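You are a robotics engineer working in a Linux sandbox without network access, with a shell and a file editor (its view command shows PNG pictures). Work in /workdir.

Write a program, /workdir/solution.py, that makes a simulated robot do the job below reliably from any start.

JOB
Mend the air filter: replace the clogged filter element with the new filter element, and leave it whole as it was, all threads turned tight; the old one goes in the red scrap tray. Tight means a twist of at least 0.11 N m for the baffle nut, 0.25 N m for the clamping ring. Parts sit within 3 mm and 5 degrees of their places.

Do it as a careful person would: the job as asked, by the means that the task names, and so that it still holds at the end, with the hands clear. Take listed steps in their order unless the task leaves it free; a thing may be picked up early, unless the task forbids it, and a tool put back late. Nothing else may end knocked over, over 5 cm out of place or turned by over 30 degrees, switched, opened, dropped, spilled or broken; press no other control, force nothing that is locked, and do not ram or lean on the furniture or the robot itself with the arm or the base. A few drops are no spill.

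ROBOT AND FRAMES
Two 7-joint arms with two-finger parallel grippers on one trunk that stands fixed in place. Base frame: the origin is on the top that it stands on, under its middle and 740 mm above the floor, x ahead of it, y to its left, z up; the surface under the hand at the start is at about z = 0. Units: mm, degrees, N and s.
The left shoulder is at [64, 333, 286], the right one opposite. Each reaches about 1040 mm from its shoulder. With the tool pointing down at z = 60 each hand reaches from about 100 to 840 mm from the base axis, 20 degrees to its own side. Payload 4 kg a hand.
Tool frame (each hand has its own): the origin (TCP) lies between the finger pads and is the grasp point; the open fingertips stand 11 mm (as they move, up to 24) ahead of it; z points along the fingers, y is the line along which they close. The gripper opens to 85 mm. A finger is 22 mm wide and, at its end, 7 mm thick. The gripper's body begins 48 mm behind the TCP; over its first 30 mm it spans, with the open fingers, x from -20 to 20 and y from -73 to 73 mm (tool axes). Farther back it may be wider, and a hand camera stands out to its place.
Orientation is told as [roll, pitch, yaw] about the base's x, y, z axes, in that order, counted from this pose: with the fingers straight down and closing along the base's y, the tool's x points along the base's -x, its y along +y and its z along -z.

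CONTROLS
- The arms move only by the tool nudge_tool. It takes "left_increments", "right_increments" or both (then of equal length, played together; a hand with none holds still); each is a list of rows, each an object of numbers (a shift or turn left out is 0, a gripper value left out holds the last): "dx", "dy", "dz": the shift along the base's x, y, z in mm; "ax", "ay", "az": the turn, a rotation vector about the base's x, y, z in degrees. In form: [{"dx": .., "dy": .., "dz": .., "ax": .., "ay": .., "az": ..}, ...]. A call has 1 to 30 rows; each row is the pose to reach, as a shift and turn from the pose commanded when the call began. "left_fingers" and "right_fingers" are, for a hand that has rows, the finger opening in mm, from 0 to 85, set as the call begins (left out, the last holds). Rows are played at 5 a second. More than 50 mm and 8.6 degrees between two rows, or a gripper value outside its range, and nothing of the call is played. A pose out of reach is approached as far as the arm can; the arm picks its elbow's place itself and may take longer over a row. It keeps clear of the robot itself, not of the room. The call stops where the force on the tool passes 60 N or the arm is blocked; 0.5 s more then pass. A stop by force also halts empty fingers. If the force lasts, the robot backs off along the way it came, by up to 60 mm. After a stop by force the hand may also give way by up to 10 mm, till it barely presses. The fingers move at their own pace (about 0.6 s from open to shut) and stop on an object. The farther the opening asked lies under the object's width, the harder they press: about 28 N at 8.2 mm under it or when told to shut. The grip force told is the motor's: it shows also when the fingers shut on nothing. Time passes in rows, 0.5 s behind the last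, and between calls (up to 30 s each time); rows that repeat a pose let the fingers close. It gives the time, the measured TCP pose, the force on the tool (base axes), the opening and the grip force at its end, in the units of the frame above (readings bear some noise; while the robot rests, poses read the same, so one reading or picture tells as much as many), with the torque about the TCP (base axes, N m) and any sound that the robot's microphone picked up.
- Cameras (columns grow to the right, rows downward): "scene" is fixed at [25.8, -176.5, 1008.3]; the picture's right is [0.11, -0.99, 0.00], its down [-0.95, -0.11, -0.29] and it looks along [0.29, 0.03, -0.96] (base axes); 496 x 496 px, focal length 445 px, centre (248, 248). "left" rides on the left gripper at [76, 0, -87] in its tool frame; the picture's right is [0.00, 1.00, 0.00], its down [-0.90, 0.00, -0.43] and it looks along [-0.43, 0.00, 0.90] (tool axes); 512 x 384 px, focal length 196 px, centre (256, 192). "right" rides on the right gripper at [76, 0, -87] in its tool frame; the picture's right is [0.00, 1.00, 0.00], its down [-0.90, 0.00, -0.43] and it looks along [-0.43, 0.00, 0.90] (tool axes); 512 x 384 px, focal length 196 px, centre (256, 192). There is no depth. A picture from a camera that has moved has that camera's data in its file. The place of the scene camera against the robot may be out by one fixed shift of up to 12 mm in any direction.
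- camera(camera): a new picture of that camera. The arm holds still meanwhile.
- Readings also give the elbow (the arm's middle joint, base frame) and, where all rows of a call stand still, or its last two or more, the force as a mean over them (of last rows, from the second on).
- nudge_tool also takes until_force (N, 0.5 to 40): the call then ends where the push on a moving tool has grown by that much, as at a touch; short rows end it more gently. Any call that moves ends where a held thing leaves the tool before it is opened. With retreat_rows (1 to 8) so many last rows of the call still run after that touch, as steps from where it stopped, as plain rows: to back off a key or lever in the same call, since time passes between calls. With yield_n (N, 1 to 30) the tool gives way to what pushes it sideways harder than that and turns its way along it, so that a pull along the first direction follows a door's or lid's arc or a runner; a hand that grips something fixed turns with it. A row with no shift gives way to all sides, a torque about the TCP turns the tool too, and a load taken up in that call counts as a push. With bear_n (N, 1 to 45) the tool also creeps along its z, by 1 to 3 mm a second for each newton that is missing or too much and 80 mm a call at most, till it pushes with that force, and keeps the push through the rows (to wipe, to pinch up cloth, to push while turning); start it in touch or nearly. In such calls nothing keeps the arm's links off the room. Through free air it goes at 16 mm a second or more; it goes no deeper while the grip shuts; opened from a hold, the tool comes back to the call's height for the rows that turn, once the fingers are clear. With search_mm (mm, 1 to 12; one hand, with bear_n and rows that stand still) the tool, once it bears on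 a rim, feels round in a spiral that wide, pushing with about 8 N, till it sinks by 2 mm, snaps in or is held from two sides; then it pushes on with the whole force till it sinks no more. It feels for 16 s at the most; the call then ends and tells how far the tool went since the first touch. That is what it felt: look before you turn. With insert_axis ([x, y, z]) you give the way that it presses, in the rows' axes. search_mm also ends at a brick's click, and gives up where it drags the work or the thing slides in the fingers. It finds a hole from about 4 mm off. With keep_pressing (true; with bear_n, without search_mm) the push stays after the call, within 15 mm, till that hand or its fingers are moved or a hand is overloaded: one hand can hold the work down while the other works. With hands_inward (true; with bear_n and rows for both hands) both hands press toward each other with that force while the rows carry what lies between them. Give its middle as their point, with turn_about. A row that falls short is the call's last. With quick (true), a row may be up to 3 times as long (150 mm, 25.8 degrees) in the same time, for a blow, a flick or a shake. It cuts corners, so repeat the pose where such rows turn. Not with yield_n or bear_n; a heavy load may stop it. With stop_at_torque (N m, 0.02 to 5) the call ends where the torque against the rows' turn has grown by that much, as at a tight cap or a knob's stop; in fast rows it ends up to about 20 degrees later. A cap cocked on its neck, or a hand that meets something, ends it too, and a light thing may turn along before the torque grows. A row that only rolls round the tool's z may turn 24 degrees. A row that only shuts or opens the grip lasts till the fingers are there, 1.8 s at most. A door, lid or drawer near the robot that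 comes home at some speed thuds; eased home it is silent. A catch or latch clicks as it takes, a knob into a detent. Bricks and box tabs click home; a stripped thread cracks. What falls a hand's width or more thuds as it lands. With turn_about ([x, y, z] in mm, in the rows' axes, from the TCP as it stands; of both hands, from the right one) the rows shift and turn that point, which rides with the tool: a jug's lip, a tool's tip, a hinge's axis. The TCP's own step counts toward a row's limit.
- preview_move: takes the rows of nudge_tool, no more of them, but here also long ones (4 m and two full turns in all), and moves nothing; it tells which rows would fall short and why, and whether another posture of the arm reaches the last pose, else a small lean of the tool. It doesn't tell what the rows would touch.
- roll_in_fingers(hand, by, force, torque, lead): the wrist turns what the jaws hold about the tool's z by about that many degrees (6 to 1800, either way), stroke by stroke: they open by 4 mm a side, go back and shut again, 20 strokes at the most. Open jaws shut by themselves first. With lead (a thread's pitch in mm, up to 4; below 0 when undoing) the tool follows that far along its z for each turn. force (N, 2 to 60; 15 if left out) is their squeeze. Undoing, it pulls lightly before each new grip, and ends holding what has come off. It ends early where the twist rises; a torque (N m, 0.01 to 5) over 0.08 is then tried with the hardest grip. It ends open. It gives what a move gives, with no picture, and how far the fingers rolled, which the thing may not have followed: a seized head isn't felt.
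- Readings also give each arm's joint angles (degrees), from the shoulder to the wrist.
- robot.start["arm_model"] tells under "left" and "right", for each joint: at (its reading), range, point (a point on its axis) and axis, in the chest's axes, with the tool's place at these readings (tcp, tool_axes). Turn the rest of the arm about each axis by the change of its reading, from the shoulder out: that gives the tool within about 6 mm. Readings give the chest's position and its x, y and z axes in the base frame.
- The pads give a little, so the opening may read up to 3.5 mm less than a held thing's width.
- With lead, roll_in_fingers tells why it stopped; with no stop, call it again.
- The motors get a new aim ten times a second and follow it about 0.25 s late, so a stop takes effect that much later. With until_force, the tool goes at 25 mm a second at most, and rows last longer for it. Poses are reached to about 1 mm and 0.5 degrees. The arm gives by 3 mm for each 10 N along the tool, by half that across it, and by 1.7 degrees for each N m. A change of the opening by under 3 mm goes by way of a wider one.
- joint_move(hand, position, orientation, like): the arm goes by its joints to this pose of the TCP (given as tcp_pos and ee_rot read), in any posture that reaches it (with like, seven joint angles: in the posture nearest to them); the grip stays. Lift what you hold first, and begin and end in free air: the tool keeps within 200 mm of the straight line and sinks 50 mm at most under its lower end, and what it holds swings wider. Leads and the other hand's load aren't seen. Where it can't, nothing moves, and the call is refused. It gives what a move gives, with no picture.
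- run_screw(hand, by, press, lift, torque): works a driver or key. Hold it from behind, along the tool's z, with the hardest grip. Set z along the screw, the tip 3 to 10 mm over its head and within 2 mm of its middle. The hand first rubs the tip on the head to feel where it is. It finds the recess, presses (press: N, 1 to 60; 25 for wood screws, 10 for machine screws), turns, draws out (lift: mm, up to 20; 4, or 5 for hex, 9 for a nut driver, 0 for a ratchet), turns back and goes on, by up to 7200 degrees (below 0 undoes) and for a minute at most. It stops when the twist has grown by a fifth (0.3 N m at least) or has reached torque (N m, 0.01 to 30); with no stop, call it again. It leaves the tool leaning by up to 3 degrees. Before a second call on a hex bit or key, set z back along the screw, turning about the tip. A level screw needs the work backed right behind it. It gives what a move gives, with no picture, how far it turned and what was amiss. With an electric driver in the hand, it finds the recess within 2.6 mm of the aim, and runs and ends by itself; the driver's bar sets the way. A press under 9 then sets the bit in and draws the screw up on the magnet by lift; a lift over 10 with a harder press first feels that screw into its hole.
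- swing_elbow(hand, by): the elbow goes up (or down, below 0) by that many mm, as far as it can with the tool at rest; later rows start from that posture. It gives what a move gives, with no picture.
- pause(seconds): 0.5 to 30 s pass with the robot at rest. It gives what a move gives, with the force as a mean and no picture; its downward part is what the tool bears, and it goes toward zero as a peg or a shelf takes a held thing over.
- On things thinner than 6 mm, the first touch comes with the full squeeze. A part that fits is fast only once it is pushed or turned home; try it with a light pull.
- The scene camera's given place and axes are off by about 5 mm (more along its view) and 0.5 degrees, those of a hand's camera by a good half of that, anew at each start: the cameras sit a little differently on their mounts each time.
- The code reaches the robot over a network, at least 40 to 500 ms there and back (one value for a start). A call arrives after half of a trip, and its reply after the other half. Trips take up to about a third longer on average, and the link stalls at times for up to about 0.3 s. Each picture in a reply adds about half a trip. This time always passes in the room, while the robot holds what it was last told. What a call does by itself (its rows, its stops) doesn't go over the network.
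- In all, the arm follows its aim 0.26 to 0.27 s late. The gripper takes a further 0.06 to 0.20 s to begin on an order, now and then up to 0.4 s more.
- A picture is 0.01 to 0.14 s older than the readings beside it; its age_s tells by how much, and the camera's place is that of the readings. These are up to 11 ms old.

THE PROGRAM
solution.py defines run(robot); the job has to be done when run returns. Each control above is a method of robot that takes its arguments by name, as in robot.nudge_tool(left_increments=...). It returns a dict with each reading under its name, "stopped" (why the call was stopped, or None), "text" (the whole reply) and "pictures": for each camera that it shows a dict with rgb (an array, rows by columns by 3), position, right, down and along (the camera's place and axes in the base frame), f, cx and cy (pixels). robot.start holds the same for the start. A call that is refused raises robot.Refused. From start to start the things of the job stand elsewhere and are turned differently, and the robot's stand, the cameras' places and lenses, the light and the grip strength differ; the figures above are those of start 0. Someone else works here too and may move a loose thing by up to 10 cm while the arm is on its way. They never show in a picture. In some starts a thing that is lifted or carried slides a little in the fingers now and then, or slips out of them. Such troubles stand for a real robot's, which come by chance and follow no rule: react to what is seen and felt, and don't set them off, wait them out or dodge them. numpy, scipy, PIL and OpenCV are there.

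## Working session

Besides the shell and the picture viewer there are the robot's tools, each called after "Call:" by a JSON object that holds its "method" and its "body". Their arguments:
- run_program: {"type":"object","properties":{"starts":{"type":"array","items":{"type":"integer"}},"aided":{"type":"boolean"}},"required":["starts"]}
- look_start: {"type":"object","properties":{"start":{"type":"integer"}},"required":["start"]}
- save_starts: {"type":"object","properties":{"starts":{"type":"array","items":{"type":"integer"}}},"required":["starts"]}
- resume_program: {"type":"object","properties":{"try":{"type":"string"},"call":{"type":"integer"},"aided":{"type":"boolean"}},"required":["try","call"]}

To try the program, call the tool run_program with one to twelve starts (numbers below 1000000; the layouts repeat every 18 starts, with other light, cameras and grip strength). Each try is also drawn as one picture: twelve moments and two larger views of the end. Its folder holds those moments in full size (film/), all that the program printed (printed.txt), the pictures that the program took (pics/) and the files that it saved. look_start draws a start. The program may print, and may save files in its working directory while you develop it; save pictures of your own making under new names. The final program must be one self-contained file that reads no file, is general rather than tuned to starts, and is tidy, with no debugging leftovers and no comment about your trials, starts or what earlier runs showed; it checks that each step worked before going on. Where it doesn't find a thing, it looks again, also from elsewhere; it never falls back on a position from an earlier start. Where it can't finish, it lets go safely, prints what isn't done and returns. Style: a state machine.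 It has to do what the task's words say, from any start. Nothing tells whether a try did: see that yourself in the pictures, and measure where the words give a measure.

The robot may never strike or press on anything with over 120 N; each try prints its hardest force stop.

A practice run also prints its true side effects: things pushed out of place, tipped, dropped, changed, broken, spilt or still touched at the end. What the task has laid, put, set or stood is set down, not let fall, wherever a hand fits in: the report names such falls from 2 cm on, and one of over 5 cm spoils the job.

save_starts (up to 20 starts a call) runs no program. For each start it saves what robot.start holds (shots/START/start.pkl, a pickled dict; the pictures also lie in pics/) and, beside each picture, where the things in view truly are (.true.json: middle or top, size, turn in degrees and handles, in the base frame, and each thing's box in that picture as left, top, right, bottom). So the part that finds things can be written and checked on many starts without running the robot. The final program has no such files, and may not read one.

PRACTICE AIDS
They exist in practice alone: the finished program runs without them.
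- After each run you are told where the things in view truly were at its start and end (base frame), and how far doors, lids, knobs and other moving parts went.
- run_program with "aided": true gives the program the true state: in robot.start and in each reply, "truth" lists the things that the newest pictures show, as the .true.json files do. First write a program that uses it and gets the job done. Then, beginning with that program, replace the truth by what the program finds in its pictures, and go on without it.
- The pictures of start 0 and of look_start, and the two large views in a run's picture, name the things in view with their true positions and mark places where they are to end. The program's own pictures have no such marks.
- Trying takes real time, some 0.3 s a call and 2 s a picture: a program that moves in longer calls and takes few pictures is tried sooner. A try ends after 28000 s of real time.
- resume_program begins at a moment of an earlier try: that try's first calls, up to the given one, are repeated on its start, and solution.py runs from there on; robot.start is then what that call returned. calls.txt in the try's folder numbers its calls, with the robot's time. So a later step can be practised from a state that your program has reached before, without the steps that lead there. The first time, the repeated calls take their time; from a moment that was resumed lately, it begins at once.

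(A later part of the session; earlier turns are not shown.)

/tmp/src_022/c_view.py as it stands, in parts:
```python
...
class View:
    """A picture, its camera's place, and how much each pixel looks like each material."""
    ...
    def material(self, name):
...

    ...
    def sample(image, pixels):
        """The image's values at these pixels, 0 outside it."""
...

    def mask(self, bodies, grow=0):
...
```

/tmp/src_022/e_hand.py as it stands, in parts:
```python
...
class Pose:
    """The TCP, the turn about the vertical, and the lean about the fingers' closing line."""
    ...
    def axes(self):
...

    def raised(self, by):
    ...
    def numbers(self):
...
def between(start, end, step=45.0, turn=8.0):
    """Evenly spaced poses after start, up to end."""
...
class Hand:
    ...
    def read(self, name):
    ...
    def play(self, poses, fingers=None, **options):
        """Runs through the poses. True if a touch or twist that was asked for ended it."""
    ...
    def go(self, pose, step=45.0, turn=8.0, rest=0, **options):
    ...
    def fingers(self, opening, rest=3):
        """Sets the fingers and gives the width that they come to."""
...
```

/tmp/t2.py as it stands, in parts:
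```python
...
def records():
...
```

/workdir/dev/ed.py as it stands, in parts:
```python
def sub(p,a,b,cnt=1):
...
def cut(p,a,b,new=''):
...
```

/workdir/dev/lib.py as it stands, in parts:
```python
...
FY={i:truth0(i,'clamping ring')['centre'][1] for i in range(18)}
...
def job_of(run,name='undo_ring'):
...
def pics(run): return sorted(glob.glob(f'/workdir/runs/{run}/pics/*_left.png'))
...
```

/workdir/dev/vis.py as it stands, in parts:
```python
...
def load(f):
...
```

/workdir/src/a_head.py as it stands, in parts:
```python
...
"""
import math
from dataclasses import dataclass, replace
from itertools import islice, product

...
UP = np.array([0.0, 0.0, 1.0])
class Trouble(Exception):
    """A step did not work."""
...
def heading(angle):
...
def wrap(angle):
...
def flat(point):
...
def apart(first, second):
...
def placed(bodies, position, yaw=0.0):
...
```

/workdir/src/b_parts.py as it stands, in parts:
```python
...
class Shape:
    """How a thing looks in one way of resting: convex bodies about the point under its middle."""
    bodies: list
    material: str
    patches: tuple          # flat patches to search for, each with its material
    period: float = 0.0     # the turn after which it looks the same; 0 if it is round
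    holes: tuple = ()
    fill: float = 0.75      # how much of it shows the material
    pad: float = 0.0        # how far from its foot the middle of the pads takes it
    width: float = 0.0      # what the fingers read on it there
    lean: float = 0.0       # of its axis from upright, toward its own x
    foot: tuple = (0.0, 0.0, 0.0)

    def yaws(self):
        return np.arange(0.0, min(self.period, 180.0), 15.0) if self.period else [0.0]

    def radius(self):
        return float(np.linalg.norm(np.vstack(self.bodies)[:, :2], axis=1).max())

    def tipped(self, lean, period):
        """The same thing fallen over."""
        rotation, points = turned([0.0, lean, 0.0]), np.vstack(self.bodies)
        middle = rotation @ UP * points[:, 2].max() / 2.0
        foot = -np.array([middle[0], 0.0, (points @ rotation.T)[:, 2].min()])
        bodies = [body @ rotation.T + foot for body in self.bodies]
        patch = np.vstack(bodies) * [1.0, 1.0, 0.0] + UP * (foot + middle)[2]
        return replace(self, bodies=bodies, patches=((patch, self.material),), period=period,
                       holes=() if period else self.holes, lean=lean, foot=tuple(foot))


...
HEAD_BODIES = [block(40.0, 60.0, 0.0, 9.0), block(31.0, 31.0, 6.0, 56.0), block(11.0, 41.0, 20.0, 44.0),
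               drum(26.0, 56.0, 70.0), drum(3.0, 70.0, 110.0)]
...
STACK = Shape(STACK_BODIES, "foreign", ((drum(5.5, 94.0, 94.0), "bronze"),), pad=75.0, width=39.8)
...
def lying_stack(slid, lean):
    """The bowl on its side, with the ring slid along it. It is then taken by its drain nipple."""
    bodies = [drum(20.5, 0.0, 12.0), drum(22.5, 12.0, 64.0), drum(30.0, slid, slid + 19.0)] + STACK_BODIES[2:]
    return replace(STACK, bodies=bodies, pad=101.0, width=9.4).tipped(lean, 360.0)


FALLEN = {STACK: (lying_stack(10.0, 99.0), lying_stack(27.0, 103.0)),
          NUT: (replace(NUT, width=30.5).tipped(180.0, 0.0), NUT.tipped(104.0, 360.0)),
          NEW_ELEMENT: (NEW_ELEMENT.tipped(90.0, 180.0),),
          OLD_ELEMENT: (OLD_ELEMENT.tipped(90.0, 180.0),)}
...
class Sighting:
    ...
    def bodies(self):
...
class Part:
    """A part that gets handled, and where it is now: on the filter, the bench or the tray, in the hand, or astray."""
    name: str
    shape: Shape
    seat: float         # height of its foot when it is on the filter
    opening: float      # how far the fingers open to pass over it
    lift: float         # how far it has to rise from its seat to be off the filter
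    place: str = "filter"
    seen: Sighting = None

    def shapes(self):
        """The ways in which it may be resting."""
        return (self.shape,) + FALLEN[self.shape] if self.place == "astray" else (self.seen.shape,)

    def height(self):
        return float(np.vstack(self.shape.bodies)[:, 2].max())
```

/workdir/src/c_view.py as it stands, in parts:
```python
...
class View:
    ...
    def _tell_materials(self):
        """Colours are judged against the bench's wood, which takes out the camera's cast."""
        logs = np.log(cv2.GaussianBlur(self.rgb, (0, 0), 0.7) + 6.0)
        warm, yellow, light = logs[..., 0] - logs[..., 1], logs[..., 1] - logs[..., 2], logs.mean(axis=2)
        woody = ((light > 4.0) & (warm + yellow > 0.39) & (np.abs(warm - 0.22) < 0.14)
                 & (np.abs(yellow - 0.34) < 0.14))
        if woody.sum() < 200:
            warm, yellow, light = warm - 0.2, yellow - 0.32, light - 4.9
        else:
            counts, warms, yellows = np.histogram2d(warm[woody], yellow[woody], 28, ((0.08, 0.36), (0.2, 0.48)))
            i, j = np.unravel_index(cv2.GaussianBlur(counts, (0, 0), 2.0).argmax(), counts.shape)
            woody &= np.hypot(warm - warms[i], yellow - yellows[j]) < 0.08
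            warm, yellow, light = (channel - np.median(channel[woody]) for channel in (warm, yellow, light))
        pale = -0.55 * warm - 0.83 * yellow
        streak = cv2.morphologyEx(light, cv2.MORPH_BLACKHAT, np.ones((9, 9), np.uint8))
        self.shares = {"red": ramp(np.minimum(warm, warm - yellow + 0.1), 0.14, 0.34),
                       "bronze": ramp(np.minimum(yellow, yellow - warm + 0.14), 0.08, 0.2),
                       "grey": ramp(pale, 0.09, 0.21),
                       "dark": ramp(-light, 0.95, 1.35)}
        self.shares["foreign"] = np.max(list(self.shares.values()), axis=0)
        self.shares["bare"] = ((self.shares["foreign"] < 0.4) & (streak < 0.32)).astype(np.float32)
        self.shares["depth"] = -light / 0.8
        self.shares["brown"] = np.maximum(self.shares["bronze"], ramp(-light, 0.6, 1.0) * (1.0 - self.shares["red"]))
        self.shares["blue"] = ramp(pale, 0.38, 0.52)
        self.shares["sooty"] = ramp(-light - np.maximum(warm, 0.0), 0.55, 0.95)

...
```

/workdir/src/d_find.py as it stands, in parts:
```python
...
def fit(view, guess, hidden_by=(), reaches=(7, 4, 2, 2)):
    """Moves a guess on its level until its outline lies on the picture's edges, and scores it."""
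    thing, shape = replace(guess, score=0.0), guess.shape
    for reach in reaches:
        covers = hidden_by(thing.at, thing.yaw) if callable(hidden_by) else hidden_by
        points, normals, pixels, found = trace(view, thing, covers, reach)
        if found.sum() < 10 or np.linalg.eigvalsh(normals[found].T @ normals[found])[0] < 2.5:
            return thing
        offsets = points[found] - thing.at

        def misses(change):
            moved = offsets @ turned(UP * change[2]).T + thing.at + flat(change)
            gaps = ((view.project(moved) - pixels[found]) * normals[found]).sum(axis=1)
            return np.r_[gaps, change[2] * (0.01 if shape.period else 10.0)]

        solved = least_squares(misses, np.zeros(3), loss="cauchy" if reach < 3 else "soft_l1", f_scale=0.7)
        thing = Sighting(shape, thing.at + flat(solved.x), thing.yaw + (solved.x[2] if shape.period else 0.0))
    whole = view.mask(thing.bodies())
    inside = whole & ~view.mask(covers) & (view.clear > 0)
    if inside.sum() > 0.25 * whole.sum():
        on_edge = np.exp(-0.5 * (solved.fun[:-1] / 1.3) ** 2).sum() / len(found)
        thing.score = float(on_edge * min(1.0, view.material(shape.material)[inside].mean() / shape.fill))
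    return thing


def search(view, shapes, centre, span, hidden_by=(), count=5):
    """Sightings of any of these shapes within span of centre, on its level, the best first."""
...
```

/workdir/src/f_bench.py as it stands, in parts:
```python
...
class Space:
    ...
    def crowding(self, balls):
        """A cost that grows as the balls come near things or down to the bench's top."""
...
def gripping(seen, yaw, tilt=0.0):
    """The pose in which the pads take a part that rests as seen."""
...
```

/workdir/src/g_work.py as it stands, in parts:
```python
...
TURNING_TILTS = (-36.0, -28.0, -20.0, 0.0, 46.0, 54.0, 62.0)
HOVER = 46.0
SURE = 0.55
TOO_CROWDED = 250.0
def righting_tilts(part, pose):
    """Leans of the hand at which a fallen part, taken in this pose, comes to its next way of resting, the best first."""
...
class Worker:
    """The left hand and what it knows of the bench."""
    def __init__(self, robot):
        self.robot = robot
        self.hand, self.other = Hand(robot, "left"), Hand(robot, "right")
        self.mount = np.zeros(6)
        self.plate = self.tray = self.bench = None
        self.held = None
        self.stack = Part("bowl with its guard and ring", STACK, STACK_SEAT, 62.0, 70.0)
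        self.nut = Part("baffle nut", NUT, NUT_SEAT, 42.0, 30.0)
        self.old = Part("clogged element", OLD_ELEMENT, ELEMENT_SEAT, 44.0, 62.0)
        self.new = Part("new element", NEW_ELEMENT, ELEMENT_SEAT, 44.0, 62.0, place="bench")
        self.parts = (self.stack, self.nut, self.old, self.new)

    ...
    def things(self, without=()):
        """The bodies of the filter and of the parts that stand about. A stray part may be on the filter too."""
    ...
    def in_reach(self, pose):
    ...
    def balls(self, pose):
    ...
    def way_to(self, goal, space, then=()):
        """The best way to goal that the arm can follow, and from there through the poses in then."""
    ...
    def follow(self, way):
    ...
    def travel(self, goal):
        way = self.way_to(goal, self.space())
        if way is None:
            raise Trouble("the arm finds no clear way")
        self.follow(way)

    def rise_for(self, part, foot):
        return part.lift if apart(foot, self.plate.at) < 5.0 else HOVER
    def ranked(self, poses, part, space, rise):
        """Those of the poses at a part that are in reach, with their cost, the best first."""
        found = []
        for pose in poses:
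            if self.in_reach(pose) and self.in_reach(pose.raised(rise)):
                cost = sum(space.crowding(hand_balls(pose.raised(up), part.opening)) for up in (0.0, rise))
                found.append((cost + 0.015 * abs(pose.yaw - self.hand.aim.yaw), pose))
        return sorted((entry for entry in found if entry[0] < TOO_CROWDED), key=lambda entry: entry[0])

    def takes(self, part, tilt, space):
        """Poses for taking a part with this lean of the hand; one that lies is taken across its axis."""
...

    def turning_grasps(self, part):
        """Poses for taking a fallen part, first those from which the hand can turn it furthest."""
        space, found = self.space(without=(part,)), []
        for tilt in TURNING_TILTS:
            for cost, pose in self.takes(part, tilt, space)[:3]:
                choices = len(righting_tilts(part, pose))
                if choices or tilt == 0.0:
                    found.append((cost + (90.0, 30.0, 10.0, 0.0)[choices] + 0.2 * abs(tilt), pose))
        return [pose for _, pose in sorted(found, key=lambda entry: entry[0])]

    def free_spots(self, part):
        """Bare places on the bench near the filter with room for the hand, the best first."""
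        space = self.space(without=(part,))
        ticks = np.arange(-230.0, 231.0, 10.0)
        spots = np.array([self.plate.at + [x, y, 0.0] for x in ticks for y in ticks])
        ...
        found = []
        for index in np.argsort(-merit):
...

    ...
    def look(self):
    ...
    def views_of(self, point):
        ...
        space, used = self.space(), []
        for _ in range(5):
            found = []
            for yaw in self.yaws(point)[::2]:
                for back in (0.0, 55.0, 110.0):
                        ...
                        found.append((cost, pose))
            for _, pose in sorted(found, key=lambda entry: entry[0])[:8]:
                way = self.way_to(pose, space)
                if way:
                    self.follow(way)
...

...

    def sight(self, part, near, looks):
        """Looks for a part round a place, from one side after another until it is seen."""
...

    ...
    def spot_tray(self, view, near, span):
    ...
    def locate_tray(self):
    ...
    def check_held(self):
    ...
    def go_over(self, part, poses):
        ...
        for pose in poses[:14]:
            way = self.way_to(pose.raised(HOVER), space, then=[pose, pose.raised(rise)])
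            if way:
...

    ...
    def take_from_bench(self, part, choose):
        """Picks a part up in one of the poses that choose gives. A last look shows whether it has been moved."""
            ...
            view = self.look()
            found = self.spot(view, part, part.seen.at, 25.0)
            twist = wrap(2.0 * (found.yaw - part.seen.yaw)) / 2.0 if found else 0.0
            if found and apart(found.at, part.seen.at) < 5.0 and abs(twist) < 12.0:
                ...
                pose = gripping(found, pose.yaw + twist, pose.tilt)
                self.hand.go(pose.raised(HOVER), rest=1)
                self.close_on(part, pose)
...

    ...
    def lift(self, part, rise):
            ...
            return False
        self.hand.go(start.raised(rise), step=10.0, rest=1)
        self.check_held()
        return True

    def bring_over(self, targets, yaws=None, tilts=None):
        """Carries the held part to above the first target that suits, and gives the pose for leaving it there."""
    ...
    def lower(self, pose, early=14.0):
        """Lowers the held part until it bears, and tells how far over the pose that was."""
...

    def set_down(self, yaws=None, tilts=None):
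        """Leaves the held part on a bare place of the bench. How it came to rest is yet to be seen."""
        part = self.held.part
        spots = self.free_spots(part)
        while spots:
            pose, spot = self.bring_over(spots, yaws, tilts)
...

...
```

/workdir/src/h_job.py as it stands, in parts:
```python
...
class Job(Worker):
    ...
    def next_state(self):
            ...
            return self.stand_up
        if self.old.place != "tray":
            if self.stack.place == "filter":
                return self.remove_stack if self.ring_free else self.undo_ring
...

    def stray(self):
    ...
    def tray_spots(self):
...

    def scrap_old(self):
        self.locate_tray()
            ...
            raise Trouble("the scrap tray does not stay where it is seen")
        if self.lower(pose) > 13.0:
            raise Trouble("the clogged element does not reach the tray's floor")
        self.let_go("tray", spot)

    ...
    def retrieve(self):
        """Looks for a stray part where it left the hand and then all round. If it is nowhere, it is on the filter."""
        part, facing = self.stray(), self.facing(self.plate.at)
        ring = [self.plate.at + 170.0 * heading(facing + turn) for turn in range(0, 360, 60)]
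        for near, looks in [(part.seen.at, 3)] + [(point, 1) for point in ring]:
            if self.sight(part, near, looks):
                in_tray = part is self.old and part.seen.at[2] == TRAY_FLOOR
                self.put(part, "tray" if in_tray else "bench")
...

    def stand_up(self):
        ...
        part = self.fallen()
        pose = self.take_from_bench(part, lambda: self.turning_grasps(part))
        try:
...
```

View /tmp/m.png

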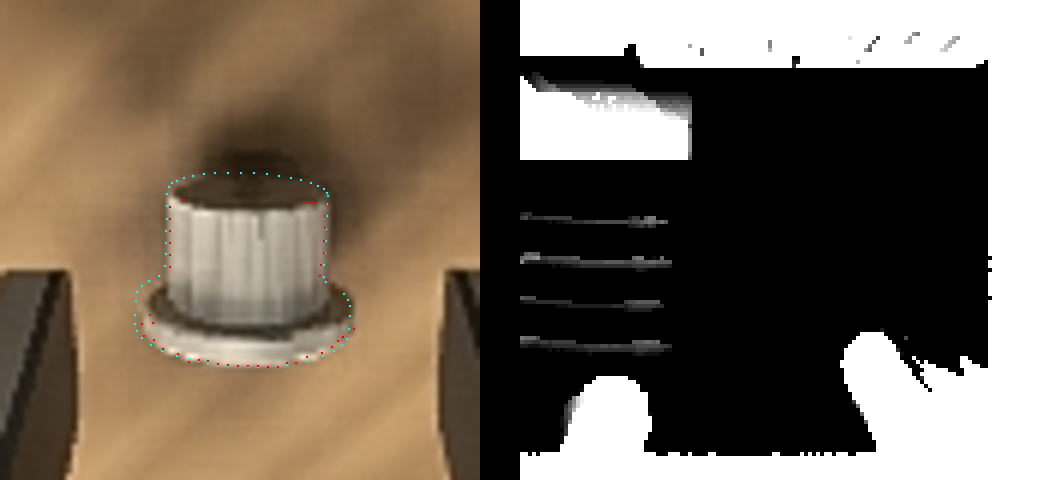

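```bash
cd /workdir; cat > /tmp/e2.py <<'E'
exec(open('/workdir/dev/ed.py').read())
sub('c_view.py','''        self.shares["blue"] =''','''        self.shares["plain"] = self.shares["foreign"] * (1.0 - self.shares["red"])
        self.shares["blue"] =''')
sub('b_parts.py','replace(STACK, bodies=bodies, pad','replace(STACK, bodies=bodies, material="plain", pad')
sub('g_work.py','''        self.held = None
        self.stack =''','''        self.held, self.tried = None, []
        self.stack =''')
sub('g_work.py','''                found.append((cost + 0.015 * abs''','''                cost += 60.0 * sum(np.linalg.norm(pose.numbers() - old.numbers()) < 8.0 for old in self.tried)
                found.append((cost + 0.015 * abs''')
cut('g_work.py','    def turning_grasps','    def free_spots','''    def turning_grasps(self, part, space):
        """Poses for taking a fallen part, with their cost. Those from which the hand can right it come first."""
        found = []
        for tilt in TURNING_TILTS:
            for cost, pose in self.takes(part, tilt, space)[:3]:
                choices = len(righting_tilts(part, pose))
                if choices or tilt == 0.0:
                    found.append((cost + (90.0, 30.0, 10.0, 0.0)[choices] + 0.2 * abs(tilt), pose))
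        return sorted(found, key=lambda entry: entry[0])

    def handy_lies(self, part):
        """Ways to lay the held, fallen part in which the hand can then take it for righting, the best first."""
        space, found = self.space(), []
        for spot, turn in product(self.free_spots(part), np.arange(-90.0, 91.0, 30.0)):
            lie = Sighting(part.seen.shape, spot, self.facing(spot) + turn)
            found += [(cost, pose, lie) for cost, pose in self.turning_grasps(replace(part, seen=lie), space)[:1]
                      if pose.tilt]
        for _, pose, lie in sorted(found, key=lambda entry: entry[0])[:12]:
            if self.way_to(pose.raised(HOVER), space, then=[pose.raised(-4.0)]):
                yield lie

''')
cut('g_work.py','            for yaw in self.yaws(point)[::2]:','            for _, pose in sorted(found, key=lambda entry: entry[0])[:8]','''            for yaw, (back, tilt), height in product(self.yaws(point)[::2], VIEWPOINTS, (150.0, 205.0)):
                pose = Pose(flat(point) + back * heading(yaw) + UP * height, yaw, tilt)
                if self.in_reach(pose):
                    eye = pose.at + pose.axes() @ [76.0, 0.0, -87.0]
                    sight = np.linspace(point + UP * 20.0, eye, 12)[3:]
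                    cost = 4.0 * space.crowding(self.balls(pose)) + space.crowding(np.c_[sight, np.full(9, 8.0)])
                    cost += 0.02 * (np.linalg.norm(pose.at - self.hand.aim.at) + abs(yaw - self.hand.aim.yaw))
                    cost += 0.05 * abs(back - 55.0) + 0.4 * tilt + sum(max(0.0, 70.0 - abs(yaw - old)) for old in used)
                    found.append((cost, pose))
''')
sub('g_work.py','[:8]:\n                way = self.way_to(pose, space)','[:12]:\n                way = self.way_to(pose, space)')
sub('g_work.py','HOVER = 46.0\n','VIEWPOINTS = ((0.0, 0.0), (55.0, 0.0), (110.0, 0.0), (110.0, 24.0), (165.0, 24.0))    # how far back, and the lean\nHOVER = 46.0\n')
sub('g_work.py','''                self.follow(way)
                return pose
        raise Trouble(f"the hand cannot''','''                self.tried.append(pose)
                self.follow(way)
                return pose
        raise Trouble(f"the hand cannot''')
sub('g_work.py','then=[pose, pose.raised(rise)]','then=[pose.raised(-3.0), pose.raised(rise)]')
cut('g_work.py','''            found = self.spot(view, part, part.seen.at, 25.0)
            twist''','''                self.hand.go(pose.raised(HOVER), rest=1)''','''            found = self.still_there(view, part)
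            if found:
                part.seen = found
                pose = gripping(found, pose.yaw, pose.tilt)
''')
sub('g_work.py','''    def sight(self''','''    def still_there(self, view, part):
        """Where to grip a part that a close look shows in its known place, else None."""
        if part.seen.shape.lean:
            found = fit(view, part.seen, self.things(without=(part,)))
            return part.seen if found.score > SURE / 2.0 and apart(found.at, part.seen.at) < 6.0 else None
        found = self.spot(view, part, part.seen.at, 25.0)
        return found if found and apart(found.at, part.seen.at) < 5.0 else None

    def sight(self''')
sub('g_work.py','''        self.hand.go(start.raised(rise), step=10.0, rest=1)
''','''        self.tried = []
        self.hand.go(start.raised(rise), step=10.0, rest=1)
''')
sub('g_work.py','''    def set_down(self, yaws=None, tilts=None):''','''    def set_down(self, spots=None, yaws=None, tilts=None):''')
sub('g_work.py','''        spots = self.free_spots(part)
        while spots:''','''        spots = spots or self.free_spots(part)
        while spots:''')
cut('h_job.py','        pose = self.take_from_bench(part, lambda: self.turning',None,'''        grip = self.take_from_bench(
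            part, lambda: [pose for _, pose in self.turning_grasps(part, self.space(without=(part,)))])
        with suppress(NoWay):
            self.set_down(tilts=righting_tilts(part, grip))
            return
        for lie in self.handy_lies(part):
            facing = self.facing(lie.at)
            with suppress(NoWay):
                self.set_down([lie.at], yaws=[facing + wrap(grip.yaw + lie.yaw - part.seen.yaw - facing)])
                return
        raise Trouble(f"there is no room to stand the {part.name} up")
''')
sub('a_head.py','import math\n','import math\nfrom contextlib import suppress\n')
cut('h_job.py','''        for _ in range(5):
            pose, spot = self.bring_over(self.tray_spots())''','        if self.lower(pose) > 13.0:\n            raise Trouble("the clogged element does not reach','''        pose, spot = self.bring_over_tray()
''')
sub('h_job.py','''    def scrap_old(self):''','''    def bring_over_tray(self):
        """Carries the held part over the tray, following the tray if a look shows that it has been moved."""
        for _ in range(4):
            known, target = self.tray, self.bring_over(self.tray_spots())
            found = self.spot_tray(self.look(), known.at, 130.0)
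            if found and apart(found.at, known.at) < 7.0:
                return target
            self.locate_tray()
            if apart(self.tray.at, known.at) < 7.0:
                return self.bring_over(self.tray_spots())
        raise Trouble("the scrap tray does not stay where it is seen")

    def scrap_old(self):''')
sub('h_job.py','''        if self.old.place != "tray":
            if self.stack''','''        if self.old.place not in ("tray", "gone"):
            if self.stack''')
sub('h_job.py','''        part, facing = self.stray(), self.facing(self.plate.at)
''','''        part, facing = self.stray(), self.facing(self.plate.at)
        if part is self.old and self.failures.count("retrieve") >= 2:
            part.place, part.seen = "gone", None
            return
''')
sub('b_parts.py','''"""A part that gets handled, and where it is now: on the filter, the bench or the tray, in the hand, or astray."""''','''"""A part that gets handled. Its place is "filter", "bench", "tray", "hand", "astray" or "gone"."""''')
E
python3 /tmp/e2.py; dev/build.sh
cat > /tmp/t3.py <<'E'
exec(open('/tmp/t2.py').read().split("if __name__")[0])
for run,d,t in records():
    if t['name']=='filter bowl':
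        v=View(d['pic'],d['opening'],d['mount']); c=np.array(t['centre'])
        head=placed(HEAD_BODIES,np.array([200,FY[int(run)%18],0.]))
        f=search(v,(STACK,)+FALLEN[STACK],np.array([200,FY[int(run)%18],0.]),260.0,head)
        print(run,t['tilt'],d['kind'],[(int(g.shape.lean),round(g.score,2),int(apart(g.at,c))) for g in f[:1]+[g for g in f if apart(g.at,c)>30][:1]],end=' | ')
print()
run='023_start8'; job=job_of(run,'retrieve')
for g in pics(run)[8:14]:
    v=View(vis.load(g),61.9,job.mount); f=search(v,(STACK,)+FALLEN[STACK],job.plate.at,260.0,job.things(without=(job.stack,)))
    print([(int(g.shape.lean),round(g.score,2),g.at[:2].round()) for g in f[:2]])
E
python3 /tmp/t3.py
```

```text
1593 solution.py
11 98 far [(99, 0.52, 1), (99, 0.41, 163)] | 11 98 near [(99, 0.65, 1), (99, 0.47, 308)] | 11 98 near [(99, 0.69, 1), (99, 0.47, 167)] | 11 98 near [(99, 0.71, 1), (99, 0.46, 168)] | 12 0 far [(0, 0.86, 0), (99, 0.33, 123)] | 12 0 near [(99, 0.34, 271), (99, 0.34, 271)] | 12 0 near [(0, 0.88, 1), (103, 0.4, 245)] | 12 0 near [(0, 0.88, 1), (103, 0.35, 121)] | 16 0 far [(0, 0.81, 1), (103, 0.42, 156)] | 16 0 near [(0, 0.84, 0), (103, 0.46, 159)] | 16 0 near [(0, 0.82, 0), (103, 0.42, 159)] | 16 0 near [(0, 0.89, 0), (99, 0.43, 272)] | 17 0 far [(0, 0.81, 1), (103, 0.39, 133)] | 17 0 near [(99, 0.27, 186), (99, 0.27, 186)] | 17 0 near [(0, 0.77, 1), (103, 0.31, 165)] | 17 0 near [(0, 0.87, 2), (103, 0.29, 129)] | 28 103 far [(103, 0.57, 227), (103, 0.57, 227)] | 28 103 near [(103, 0.76, 0), (99, 0.4, 176)] | 28 103 near [(103, 0.73, 0), (103, 0.31, 293)] | 28 103 near [(103, 0.75, 0), (103, 0.46, 279)] | 5 99 far [(99, 0.82, 1), (99, 0.38, 278)] | 5 99 near [(99, 0.8, 1), (99, 0.28, 226)] | 5 99 near [(99, 0.82, 0), (99, 0.41, 355)] | 5 99 near [(99, 0.85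, 0), (103, 0.47, 202)] | 8 0 far [(99, 0.41, 387), (99, 0.41, 387)] | 8 0 near [(99, 0.27, 143), (99, 0.27, 143)] | 8 0 near [(103, 0.37, 229), (103, 0.37, 229)] | 8 0 near [(0, 0.94, 1), (103, 0.31, 156)] | 
[(103, 0.55, array([210., -25.])), (99, 0.48, array([216., -25.]))]
[(103, 0.51, array([209., -22.])), (103, 0.39, array([21., 16.]))]
[(103, 0.48, array([  59., -302.])), (103, 0.45, array([22., 17.]))]
[(103, 0.4, array([21., 18.])), (103, 0.39, array([201., -23.]))]
[(103, 0.23, array([ 443., -161.])), (99, 0.23, array([358.,  -3.]))]
[(103, 0.71, array([206., -26.])), (99, 0.52, array([185., -35.]))]
```

```bash
cd /workdir; python3 - <<'E'
exec(open('/workdir/dev/ed.py').read())
sub('b_parts.py','''    pad: float = 0.0 ''','''    badge: str = ""         # a material that its last body has to show
    pad: float = 0.0 ''')
sub('b_parts.py','material="plain", pad','material="plain", badge="bronze", pad')
sub('d_find.py','''.mean() / shape.fill))
''','''.mean() / shape.fill))
    if shape.badge:
        thing.score *= float(view.material(shape.badge)[view.mask(thing.bodies()[-1:], grow=1)].max(initial=0.0))
''')
E
cat > dev/x4.py <<'E'


import random
_follow = Worker.follow
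PLAN = {}
def follow(self, way):
    if 'rnd' not in PLAN:
        PLAN['rnd'] = rnd = random.Random(float(self.robot.start['left_tcp_pos'][0]) + SEED)
        PLAN['drops'] = rnd.sample(CHOICES, NDROPS)
    if self.held and not self.held.part.seen.shape.lean:
        part = self.held.part
        key = part.name[:3] + str(int(self.old.place in ('tray', 'gone')))
        if key in PLAN['drops']:
            PLAN['drops'].remove(key)
            grip = self.hand.opening
            if key[:3] != 'baf' and PLAN['rnd'].random() < 0.7:
                spots = self.free_spots(part); PLAN['rnd'].shuffle(spots)
                pose, spot = self.bring_over(spots, tilts=[self.hand.aim.tilt + 58.0, 58.0])
                self.hand.go(pose.raised(12.0)); note('FORCED TIP', key, self.hand.aim.at.round())
                self.hand.fingers(self.held.width + 30, rest=6); self.hand.go(pose.raised(70.0))
            else:
                corners = [self.hand.aim] + way
                line = [pose for pair in zip(corners, corners[1:]) for pose in between(*pair, 30.0)]
                k = PLAN['rnd'].randrange(1, max(2, len(line) - 2))
                self.hand.play(line[:k]); note('FORCED DROP', key, self.hand.aim.at.round())
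                self.hand.play(line[k:k + 4] + [line[k:k + 4][-1]] * 4, fingers=self.held.width + 14)
            self.hand.fingers(grip)
            self.check_held()
    _follow(self, way)
Worker.follow = follow
SEED, NDROPS, CHOICES = 1, 2, ['bow0', 'baf0', 'clo0', 'new1', 'baf1', 'bow1']
E
dev/build.sh dev/x4.py
```

```text
1627 solution.py
```

Call:
{"method": "run_program", "body": {"starts": [1,3,5,6,9,11,12,13,16,17], "aided": true}}

```text
start 1: the program ran to its end; ended at 677 s after 407 calls; force stops 0; side effects: none; picture: runs/024_start1/film.png
truly, at the start (base frame, mm): new filter element middle [299.0, -264.0, 16.0], turned 162.0 degrees; filter bowl middle [200.0, -250.0, 111.0], turned -90.0 degrees; bowl guard middle [200.0, -250.0, 97.0], turned -90.0 degrees; baffle nut middle [200.0, -250.0, 106.0], turned -90.0 degrees; clamping ring middle [200.0, -250.0, 68.0], turned -90.0 degrees; clogged filter element middle [200.0, -250.0, 80.0], turned -90.0 degrees; red scrap tray top [260.0, -385.0, 4.0], turned -90.0 degrees; leaflet middle [518.0, -241.0, 133.0], turned -90.0 degrees; scrap tray middle [260.0, -385.0, 13.0], turned -90.0 degrees; piping chart middle [544.0, 200.0, 133.0], turned -90.0 degrees; black tube plug middle [241.0, -44.0, 7.0], turned -90.0 degrees
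truly, at the end (base frame, mm): new filter element middle [200.0, -250.0, 80.0], turned 28.0 degrees; filter bowl middle [69.0, -168.0, 51.0], turned -43.0 degrees; bowl guard middle [69.0, -168.0, 37.0], turned -43.0 degrees; baffle nut middle [320.0, -249.0, 10.0], turned -112.0 degrees; clamping ring middle [68.0, -169.0, 10.0], turned -10.0 degrees; clogged filter element middle [261.0, -384.0, 20.0], turned 17.0 degrees; red scrap tray top [260.0, -385.0, 4.0], turned -90.0 degrees; black tube plug middle [241.0, -44.0, 7.0], turned -90.0 degrees; black tube plug middle [137.0, -41.0, 7.0], turned -90.0 degrees; blue tube plug middle [85.0, -51.0, 7.0], turned -90.0 degrees; scrap tray middle [260.0, -385.0, 13.0], turned -90.0 degrees; leaflet middle [518.0, -241.0, 133.0], turned -90.0 degrees
remove_nut: the baffle nut slipped out of the fingers
fit_new: the new element slipped out of the fingers
stand_up: a pose was out of the arm's reach
start_nut: the arm finds no way to carry the baffle nut
start_nut: the arm finds no way to carry the baffle nut
start_nut: the arm finds no way to carry the baffle nut
start_nut: the arm finds no way to carry the baffle nut
Not done: the baffle nut has not been tightened on it; the clamping ring has not been tightened again.

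start 3: the program ran to its end; ended at 448 s after 226 calls; force stops 0; side effects: filter clogged was dropped, not set down; picture: runs/024_start3/film.png
truly, at the start (base frame, mm): new filter element middle [172.0, -130.0, 16.0], turned -137.0 degrees; filter bowl middle [200.0, -250.0, 111.0], turned -90.0 degrees; bowl guard middle [200.0, -250.0, 97.0], turned -90.0 degrees; baffle nut middle [200.0, -250.0, 106.0], turned -90.0 degrees; clamping ring middle [200.0, -250.0, 68.0], turned -90.0 degrees; clogged filter element middle [200.0, -250.0, 80.0], turned -90.0 degrees; red scrap tray top [260.0, -385.0, 4.0], turned -90.0 degrees; leaflet middle [516.0, -252.0, 133.0], turned -91.0 degrees; scrap tray middle [260.0, -385.0, 13.0], turned -90.0 degrees; piping chart middle [544.0, 200.0, 133.0], turned -90.0 degrees
truly, at the end (base frame, mm): new filter element middle [172.0, -130.0, 16.0], turned -137.0 degrees; filter bowl middle [330.0, -250.0, 51.0], turned -93.0 degrees; bowl guard middle [330.0, -250.0, 37.0], turned -93.0 degrees; baffle nut middle [132.0, -215.0, 10.0], turned -31.0 degrees; clamping ring middle [330.0, -249.0, 10.0], turned -62.0 degrees; clogged filter element middle [97.0, -373.0, 13.0], turned 8.0 degrees; red scrap tray top [263.0, -411.0, 4.0], turned -79.0 degrees; blue tube plug middle [189.0, -53.0, 7.0], turned -90.0 degrees; black tube plug middle [241.0, -44.0, 7.0], turned -90.0 degrees; black tube plug middle [137.0, -41.0, 7.0], turned -90.0 degrees; blue tube plug middle [85.0, -51.0, 7.0], turned -90.0 degrees; scrap tray middle [263.0, -411.0, 13.0], turned -79.0 degrees; leaflet middle [516.0, -252.0, 133.0], turned -91.0 degrees
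remove_nut: the baffle nut slipped out of the fingers
scrap_old: the clogged element slipped out of the fingers
scrap_old: the hand cannot get at the clogged element
scrap_old: the hand cannot get at the clogged element
scrap_old: the hand cannot get at the clogged element
Not done: the clogged element is not in the scrap tray; the new element is not in the filter; the baffle nut has not been tightened on it; the clamping ring has not been tightened again.

start 5: the program ran to its end; ended at 972 s after 530 calls; force stops 0; side effects: none; picture: runs/024_start5/film.png
truly, at the start (base frame, mm): new filter element middle [346.0, -195.0, 16.0], turned -116.0 degrees; filter bowl middle [200.0, -250.0, 111.0], turned -90.0 degrees; bowl guard middle [200.0, -250.0, 97.0], turned -90.0 degrees; baffle nut middle [200.0, -250.0, 106.0], turned -90.0 degrees; clamping ring middle [200.0, -250.0, 68.0], turned -90.0 degrees; clogged filter element middle [200.0, -250.0, 80.0], turned -90.0 degrees; red scrap tray top [260.0, -385.0, 4.0], turned -90.0 degrees; scrap tray middle [260.0, -385.0, 13.0], turned -90.0 degrees; leaflet middle [537.0, -258.0, 133.0], turned -90.0 degrees
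truly, at the end (base frame, mm): filter bowl middle [200.0, -250.0, 111.0], turned -22.0 degrees; bowl guard middle [200.0, -251.0, 97.0], turned -23.0 degrees; baffle nut middle [200.0, -250.0, 106.0], turned 109.0 degrees; clamping ring middle [200.0, -250.0, 68.0], turned 12.0 degrees; clogged filter element middle [262.0, -387.0, 20.0], turned 17.0 degrees; red scrap tray top [260.0, -385.0, 4.0], turned -90.0 degrees; blue tube plug middle [189.0, -53.0, 7.0], turned -90.0 degrees; black tube plug middle [241.0, -44.0, 7.0], turned -90.0 degrees; black tube plug middle [137.0, -41.0, 7.0], turned -90.0 degrees; blue tube plug middle [85.0, -51.0, 7.0], turned -90.0 degrees; scrap tray middle [260.0, -385.0, 13.0], turned -90.0 degrees; leaflet middle [537.0, -258.0, 133.0], turned -90.0 degrees
remove_nut: the baffle nut slipped out of the fingers
fit_new: the new element slipped out of the fingers
recover: stopped in row 3 (left hand): the held thing left the tool; the commanded pose is now the measured one
fit_stack: the bowl with its guard and ring slipped out of the fingers
stand_up: the fingers met something on their way down to the bowl with its guard and ring
The filter is mended.

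start 6: the program ran to its end; ended at 863 s after 588 calls; force stops 0; side effects: none; picture: runs/024_start6/film.png
truly, at the start (base frame, mm): new filter element middle [95.0, -235.0, 16.0], turned -46.0 degrees; filter bowl middle [200.0, -250.0, 111.0], turned -90.0 degrees; bowl guard middle [200.0, -250.0, 97.0], turned -90.0 degrees; baffle nut middle [200.0, -250.0, 106.0], turned -90.0 degrees; clamping ring middle [200.0, -250.0, 68.0], turned -90.0 degrees; clogged filter element middle [200.0, -250.0, 80.0], turned -90.0 degrees; red scrap tray top [260.0, -385.0, 4.0], turned -90.0 degrees; leaflet middle [530.0, -258.0, 133.0], turned -89.0 degrees; scrap tray middle [260.0, -385.0, 13.0], turned -90.0 degrees
truly, at the end (base frame, mm): new filter element middle [200.0, -249.0, 80.0], turned -107.0 degrees; filter bowl middle [342.0, -239.0, 51.0], turned -127.0 degrees; bowl guard middle [343.0, -239.0, 37.0], turned -127.0 degrees; baffle nut middle [82.0, -179.0, 10.0], turned 17.0 degrees; clamping ring middle [343.0, -238.0, 10.0], turned -103.0 degrees; clogged filter element middle [257.0, -386.0, 20.0], turned 166.0 degrees; red scrap tray top [260.0, -385.0, 4.0], turned -90.0 degrees; blue tube plug middle [189.0, -53.0, 7.0], turned -90.0 degrees; black tube plug middle [241.0, -44.0, 7.0], turned -90.0 degrees; black tube plug middle [137.0, -41.0, 7.0], turned -90.0 degrees; blue tube plug middle [85.0, -51.0, 7.0], turned -90.0 degrees; scrap tray middle [260.0, -385.0, 13.0], turned -90.0 degrees; leaflet middle [530.0, -258.0, 133.0], turned -89.0 degrees
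remove_stack: the bowl with its guard and ring slipped out of the fingers
remove_nut: the baffle nut slipped out of the fingers
stand_up: the fingers met something on their way down to the baffle nut
scrap_old: the arm finds no way to carry the clogged element
fit_new: stopped in row 11 (left hand): the held thing left the tool; the commanded pose is now the measured one
start_nut: the arm finds no way to carry the baffle nut
start_nut: the arm finds no way to carry the baffle nut
start_nut: the arm finds no way to carry the baffle nut
start_nut: the arm finds no way to carry the baffle nut
Not done: the baffle nut has not been tightened on it; the clamping ring has not been tightened again.

start 9: the program ran to its end; ended at 829 s after 494 calls; force stops 0; side effects: none; picture: runs/024_start9/film.png
truly, at the start (base frame, mm): new filter element middle [344.0, -152.0, 16.0], turned 50.0 degrees; filter bowl middle [200.0, -250.0, 111.0], turned -90.0 degrees; bowl guard middle [200.0, -250.0, 97.0], turned -90.0 degrees; baffle nut middle [200.0, -250.0, 106.0], turned -90.0 degrees; clamping ring middle [200.0, -250.0, 68.0], turned -90.0 degrees; red scrap tray top [260.0, -385.0, 4.0], turned -90.0 degrees; scrap tray middle [260.0, -385.0, 13.0], turned -90.0 degrees; leaflet middle [527.0, -254.0, 133.0], turned -90.0 degrees
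truly, at the end (base frame, mm): new filter element middle [200.0, -250.0, 80.0], turned 48.0 degrees; filter bowl middle [223.0, -149.0, 51.0], turned 67.0 degrees; bowl guard middle [223.0, -149.0, 26.0], turned 67.0 degrees; baffle nut middle [200.0, -250.0, 106.0], turned 110.0 degrees; clamping ring middle [224.0, -149.0, 10.0], turned 21.0 degrees; clogged filter element middle [259.0, -387.0, 17.0], turned -14.0 degrees; red scrap tray top [260.0, -385.0, 4.0], turned -90.0 degrees; blue tube plug middle [189.0, -53.0, 7.0], turned -90.0 degrees; black tube plug middle [241.0, -44.0, 7.0], turned -90.0 degrees; black tube plug middle [137.0, -41.0, 7.0], turned -90.0 degrees; blue tube plug middle [85.0, -51.0, 7.0], turned -90.0 degrees; scrap tray middle [260.0, -385.0, 13.0], turned -90.0 degrees; leaflet middle [527.0, -254.0, 133.0], turned -90.0 degrees
remove_stack: the bowl with its guard and ring slipped out of the fingers
scrap_old: the clogged element slipped out of the fingers
scrap_old: the arm finds no way to carry the clogged element
fit_stack: the fingers did not close on the bowl with its guard and ring
fit_stack: the bowl with its guard and ring does not stay where it is seen
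fit_stack: the bowl with its guard and ring does not stay where it is seen
fit_stack: the bowl with its guard and ring does not stay where it is seen
Not done: the clamping ring has not been tightened again.

start 11: the program ran to its end; ended at 517 s after 297 calls; force stops 0; side effects: none; picture: runs/024_start11/film.png
truly, at the start (base frame, mm): new filter element middle [244.0, -170.0, 16.0], turned 180.0 degrees; filter bowl middle [200.0, -300.0, 111.0], turned -90.0 degrees; bowl guard middle [200.0, -300.0, 97.0], turned -90.0 degrees; baffle nut middle [200.0, -300.0, 106.0], turned -90.0 degrees; clamping ring middle [200.0, -300.0, 68.0], turned -90.0 degrees; red scrap tray top [260.0, -435.0, 4.0], turned -90.0 degrees; piping chart middle [544.0, 150.0, 133.0], turned -90.0 degrees; leaflet middle [514.0, -306.0, 133.0], turned -90.0 degrees; scrap tray middle [260.0, -435.0, 13.0], turned -90.0 degrees; black tube plug middle [241.0, -94.0, 7.0], turned -90.0 degrees
truly, at the end (base frame, mm): new filter element middle [244.0, -170.0, 16.0], turned 180.0 degrees; filter bowl middle [330.0, -301.0, 51.0], turned -123.0 degrees; bowl guard middle [329.0, -300.0, 37.0], turned -126.0 degrees; baffle nut middle [99.0, -190.0, 10.0], turned -19.0 degrees; clamping ring middle [330.0, -300.0, 10.0], turned -102.0 degrees; clogged filter element middle [311.0, -200.0, 16.0], turned -51.0 degrees; red scrap tray top [260.0, -435.0, 4.0], turned -90.0 degrees; blue tube plug middle [189.0, -103.0, 7.0], turned -90.0 degrees; black tube plug middle [241.0, -94.0, 7.0], turned -90.0 degrees; black tube plug middle [137.0, -91.0, 7.0], turned -90.0 degrees; blue tube plug middle [85.0, -101.0, 7.0], turned -90.0 degrees; scrap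 tray middle [260.0, -435.0, 13.0], turned -90.0 degrees; leaflet middle [514.0, -306.0, 133.0], turned -90.0 degrees
scrap_old: the arm finds no way to carry the clogged element
scrap_old: the arm finds no way to carry the clogged element
scrap_old: the arm finds no way to carry the clogged element
scrap_old: the arm finds no way to carry the clogged element
Not done: the clogged element is not in the scrap tray; the new element is not in the filter; the baffle nut has not been tightened on it; the clamping ring has not been tightened again.

start 12: the program ran to its end; ended at 891 s after 433 calls; force stops 0; side effects: none; picture: runs/024_start12/film.png
truly, at the start (base frame, mm): new filter element middle [293.0, -229.0, 16.0], turned 10.0 degrees; filter bowl middle [200.0, -250.0, 111.0], turned -90.0 degrees; bowl guard middle [200.0, -250.0, 97.0], turned -90.0 degrees; baffle nut middle [200.0, -250.0, 106.0], turned -90.0 degrees; clamping ring middle [200.0, -250.0, 68.0], turned -90.0 degrees; red scrap tray top [260.0, -385.0, 4.0], turned -90.0 degrees; scrap tray middle [260.0, -385.0, 13.0], turned -90.0 degrees
truly, at the end (base frame, mm): filter bowl middle [200.0, -250.0, 111.0], turned 55.0 degrees; bowl guard middle [200.0, -251.0, 97.0], turned 55.0 degrees; baffle nut middle [200.0, -250.0, 106.0], turned 31.0 degrees; clamping ring middle [200.0, -250.0, 68.0], turned 89.0 degrees; clogged filter element middle [261.0, -385.0, 20.0], turned 47.0 degrees; red scrap tray top [260.0, -385.0, 4.0], turned -90.0 degrees; blue tube plug middle [189.0, -53.0, 7.0], turned -90.0 degrees; black tube plug middle [241.0, -44.0, 7.0], turned -90.0 degrees; black tube plug middle [137.0, -41.0, 7.0], turned -90.0 degrees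; blue tube plug middle [85.0, -51.0, 7.0], turned -90.0 degrees; scrap tray middle [260.0, -385.0, 13.0], turned -90.0 degrees; leaflet middle [529.0, -245.0, 133.0], turned -90.0 degrees
remove_stack: the bowl with its guard and ring slipped out of the fingers
start_nut: the baffle nut slipped out of the fingers
The filter is mended.

start 13: the program ran to its end; ended at 1015 s after 496 calls; force stops 0; side effects: none; picture: runs/024_start13/film.png
truly, at the start (base frame, mm): new filter element middle [89.0, -240.0, 16.0], turned 112.0 degrees; filter bowl middle [200.0, -250.0, 111.0], turned -90.0 degrees; bowl guard middle [200.0, -250.0, 97.0], turned -90.0 degrees; baffle nut middle [200.0, -250.0, 106.0], turned -90.0 degrees; clamping ring middle [200.0, -250.0, 68.0], turned -90.0 degrees; clogged filter element middle [200.0, -250.0, 80.0], turned -90.0 degrees; red scrap tray top [260.0, -385.0, 4.0], turned -90.0 degrees; leaflet middle [531.0, -240.0, 133.0], turned -90.0 degrees; scrap tray middle [260.0, -385.0, 13.0], turned -90.0 degrees; black tube plug middle [241.0, -44.0, 7.0], turned -90.0 degrees
truly, at the end (base frame, mm): filter bowl middle [201.0, -250.0, 111.0], turned -90.0 degrees; bowl guard middle [201.0, -250.0, 97.0], turned -90.0 degrees; baffle nut middle [200.0, -250.0, 106.0], turned 55.0 degrees; clamping ring middle [200.0, -250.0, 68.0], turned -83.0 degrees; clogged filter element middle [260.0, -387.0, 20.0], turned 62.0 degrees; red scrap tray top [260.0, -385.0, 4.0], turned -90.0 degrees; blue tube plug middle [189.0, -53.0, 7.0], turned -90.0 degrees; black tube plug middle [137.0, -41.0, 7.0], turned -90.0 degrees; blue tube plug middle [85.0, -51.0, 7.0], turned -90.0 degrees; scrap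 tray middle [260.0, -385.0, 13.0], turned -90.0 degrees; leaflet middle [531.0, -240.0, 133.0], turned -90.0 degrees
scrap_old: the arm finds no way to carry the clogged element
fit_new: the new element slipped out of the fingers
start_nut: the baffle nut slipped out of the fingers
The filter is mended.

start 16: the program ran to its end; ended at 467 s after 246 calls; force stops 0; side effects: none; picture: runs/024_start16/film.png
truly, at the start (base frame, mm): new filter element middle [306.0, -266.0, 16.0], turned -92.0 degrees; filter bowl middle [200.0, -350.0, 111.0], turned -90.0 degrees; bowl guard middle [200.0, -350.0, 97.0], turned -90.0 degrees; baffle nut middle [200.0, -350.0, 106.0], turned -90.0 degrees; clamping ring middle [200.0, -350.0, 68.0], turned -90.0 degrees; red scrap tray top [260.0, -485.0, 4.0], turned -90.0 degrees; leaflet middle [524.0, -349.0, 133.0], turned -91.0 degrees; scrap tray middle [260.0, -485.0, 13.0], turned -90.0 degrees; piping chart middle [544.0, 100.0, 133.0], turned -90.0 degrees
truly, at the end (base frame, mm): new filter element middle [199.0, -350.0, 80.0], turned -75.0 degrees; filter bowl middle [221.0, -230.0, 51.0], turned -86.0 degrees; bowl guard middle [221.0, -230.0, 37.0], turned -86.0 degrees; baffle nut middle [108.0, -467.0, 10.0], turned 4.0 degrees; clamping ring middle [220.0, -229.0, 10.0], turned -44.0 degrees; clogged filter element middle [260.0, -486.0, 20.0], turned -43.0 degrees; red scrap tray top [260.0, -485.0, 4.0], turned -90.0 degrees; black tube plug middle [241.0, -144.0, 7.0], turned -90.0 degrees; blue tube plug middle [189.0, -153.0, 7.0], turned -90.0 degrees; black tube plug middle [137.0, -141.0, 7.0], turned -90.0 degrees; blue tube plug middle [85.0, -151.0,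 7.0], turned -90.0 degrees; scrap tray middle [260.0, -485.0, 13.0], turned -90.0 degrees; leaflet middle [524.0, -349.0, 133.0], turned -91.0 degrees
remove_nut: the baffle nut slipped out of the fingers
start_nut: the hand cannot get at the baffle nut
start_nut: the hand cannot get at the baffle nut
start_nut: the hand cannot get at the baffle nut
start_nut: the hand cannot get at the baffle nut
Not done: the baffle nut has not been tightened on it; the clamping ring has not been tightened again.

start 17: the program ran to its end; ended at 921 s after 447 calls; force stops 0; side effects: none; picture: runs/024_start17/film.png
truly, at the start (base frame, mm): new filter element middle [230.0, -141.0, 16.0], turned -13.0 degrees; filter bowl middle [200.0, -250.0, 111.0], turned -90.0 degrees; bowl guard middle [200.0, -250.0, 97.0], turned -90.0 degrees; baffle nut middle [200.0, -250.0, 106.0], turned -90.0 degrees; clamping ring middle [200.0, -250.0, 68.0], turned -90.0 degrees; red scrap tray top [260.0, -385.0, 4.0], turned -90.0 degrees; leaflet middle [501.0, -248.0, 133.0], turned -96.0 degrees; piping chart middle [544.0, 200.0, 133.0], turned -90.0 degrees; scrap tray middle [260.0, -385.0, 13.0], turned -90.0 degrees; black tube plug middle [241.0, -44.0, 7.0], turned -90.0 degrees; blue tube plug middle [189.0, -53.0, 7.0], turned -90.0 degrees
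truly, at the end (base frame, mm): filter bowl middle [200.0, -249.0, 111.0], turned -2.0 degrees; bowl guard middle [200.0, -250.0, 97.0], turned -2.0 degrees; baffle nut middle [200.0, -250.0, 106.0], turned -153.0 degrees; clamping ring middle [200.0, -250.0, 68.0], turned 34.0 degrees; clogged filter element middle [260.0, -386.0, 20.0], turned 2.0 degrees; red scrap tray top [260.0, -385.0, 4.0], turned -90.0 degrees; blue tube plug middle [189.0, -53.0, 7.0], turned -90.0 degrees; black tube plug middle [241.0, -44.0, 7.0], turned -90.0 degrees; black tube plug middle [137.0, -41.0, 7.0], turned -90.0 degrees; blue tube plug middle [85.0, -51.0, 7.0], turned -90.0 degrees; scrap tray middle [260.0, -385.0, 13.0], turned -90.0 degrees; leaflet middle [501.0, -248.0, 133.0], turned -96.0 degrees
remove_nut: the baffle nut slipped out of the fingers
fit_new: the new element slipped out of the fingers
start_nut: the baffle nut does not take the thread
The filter is mended.
```

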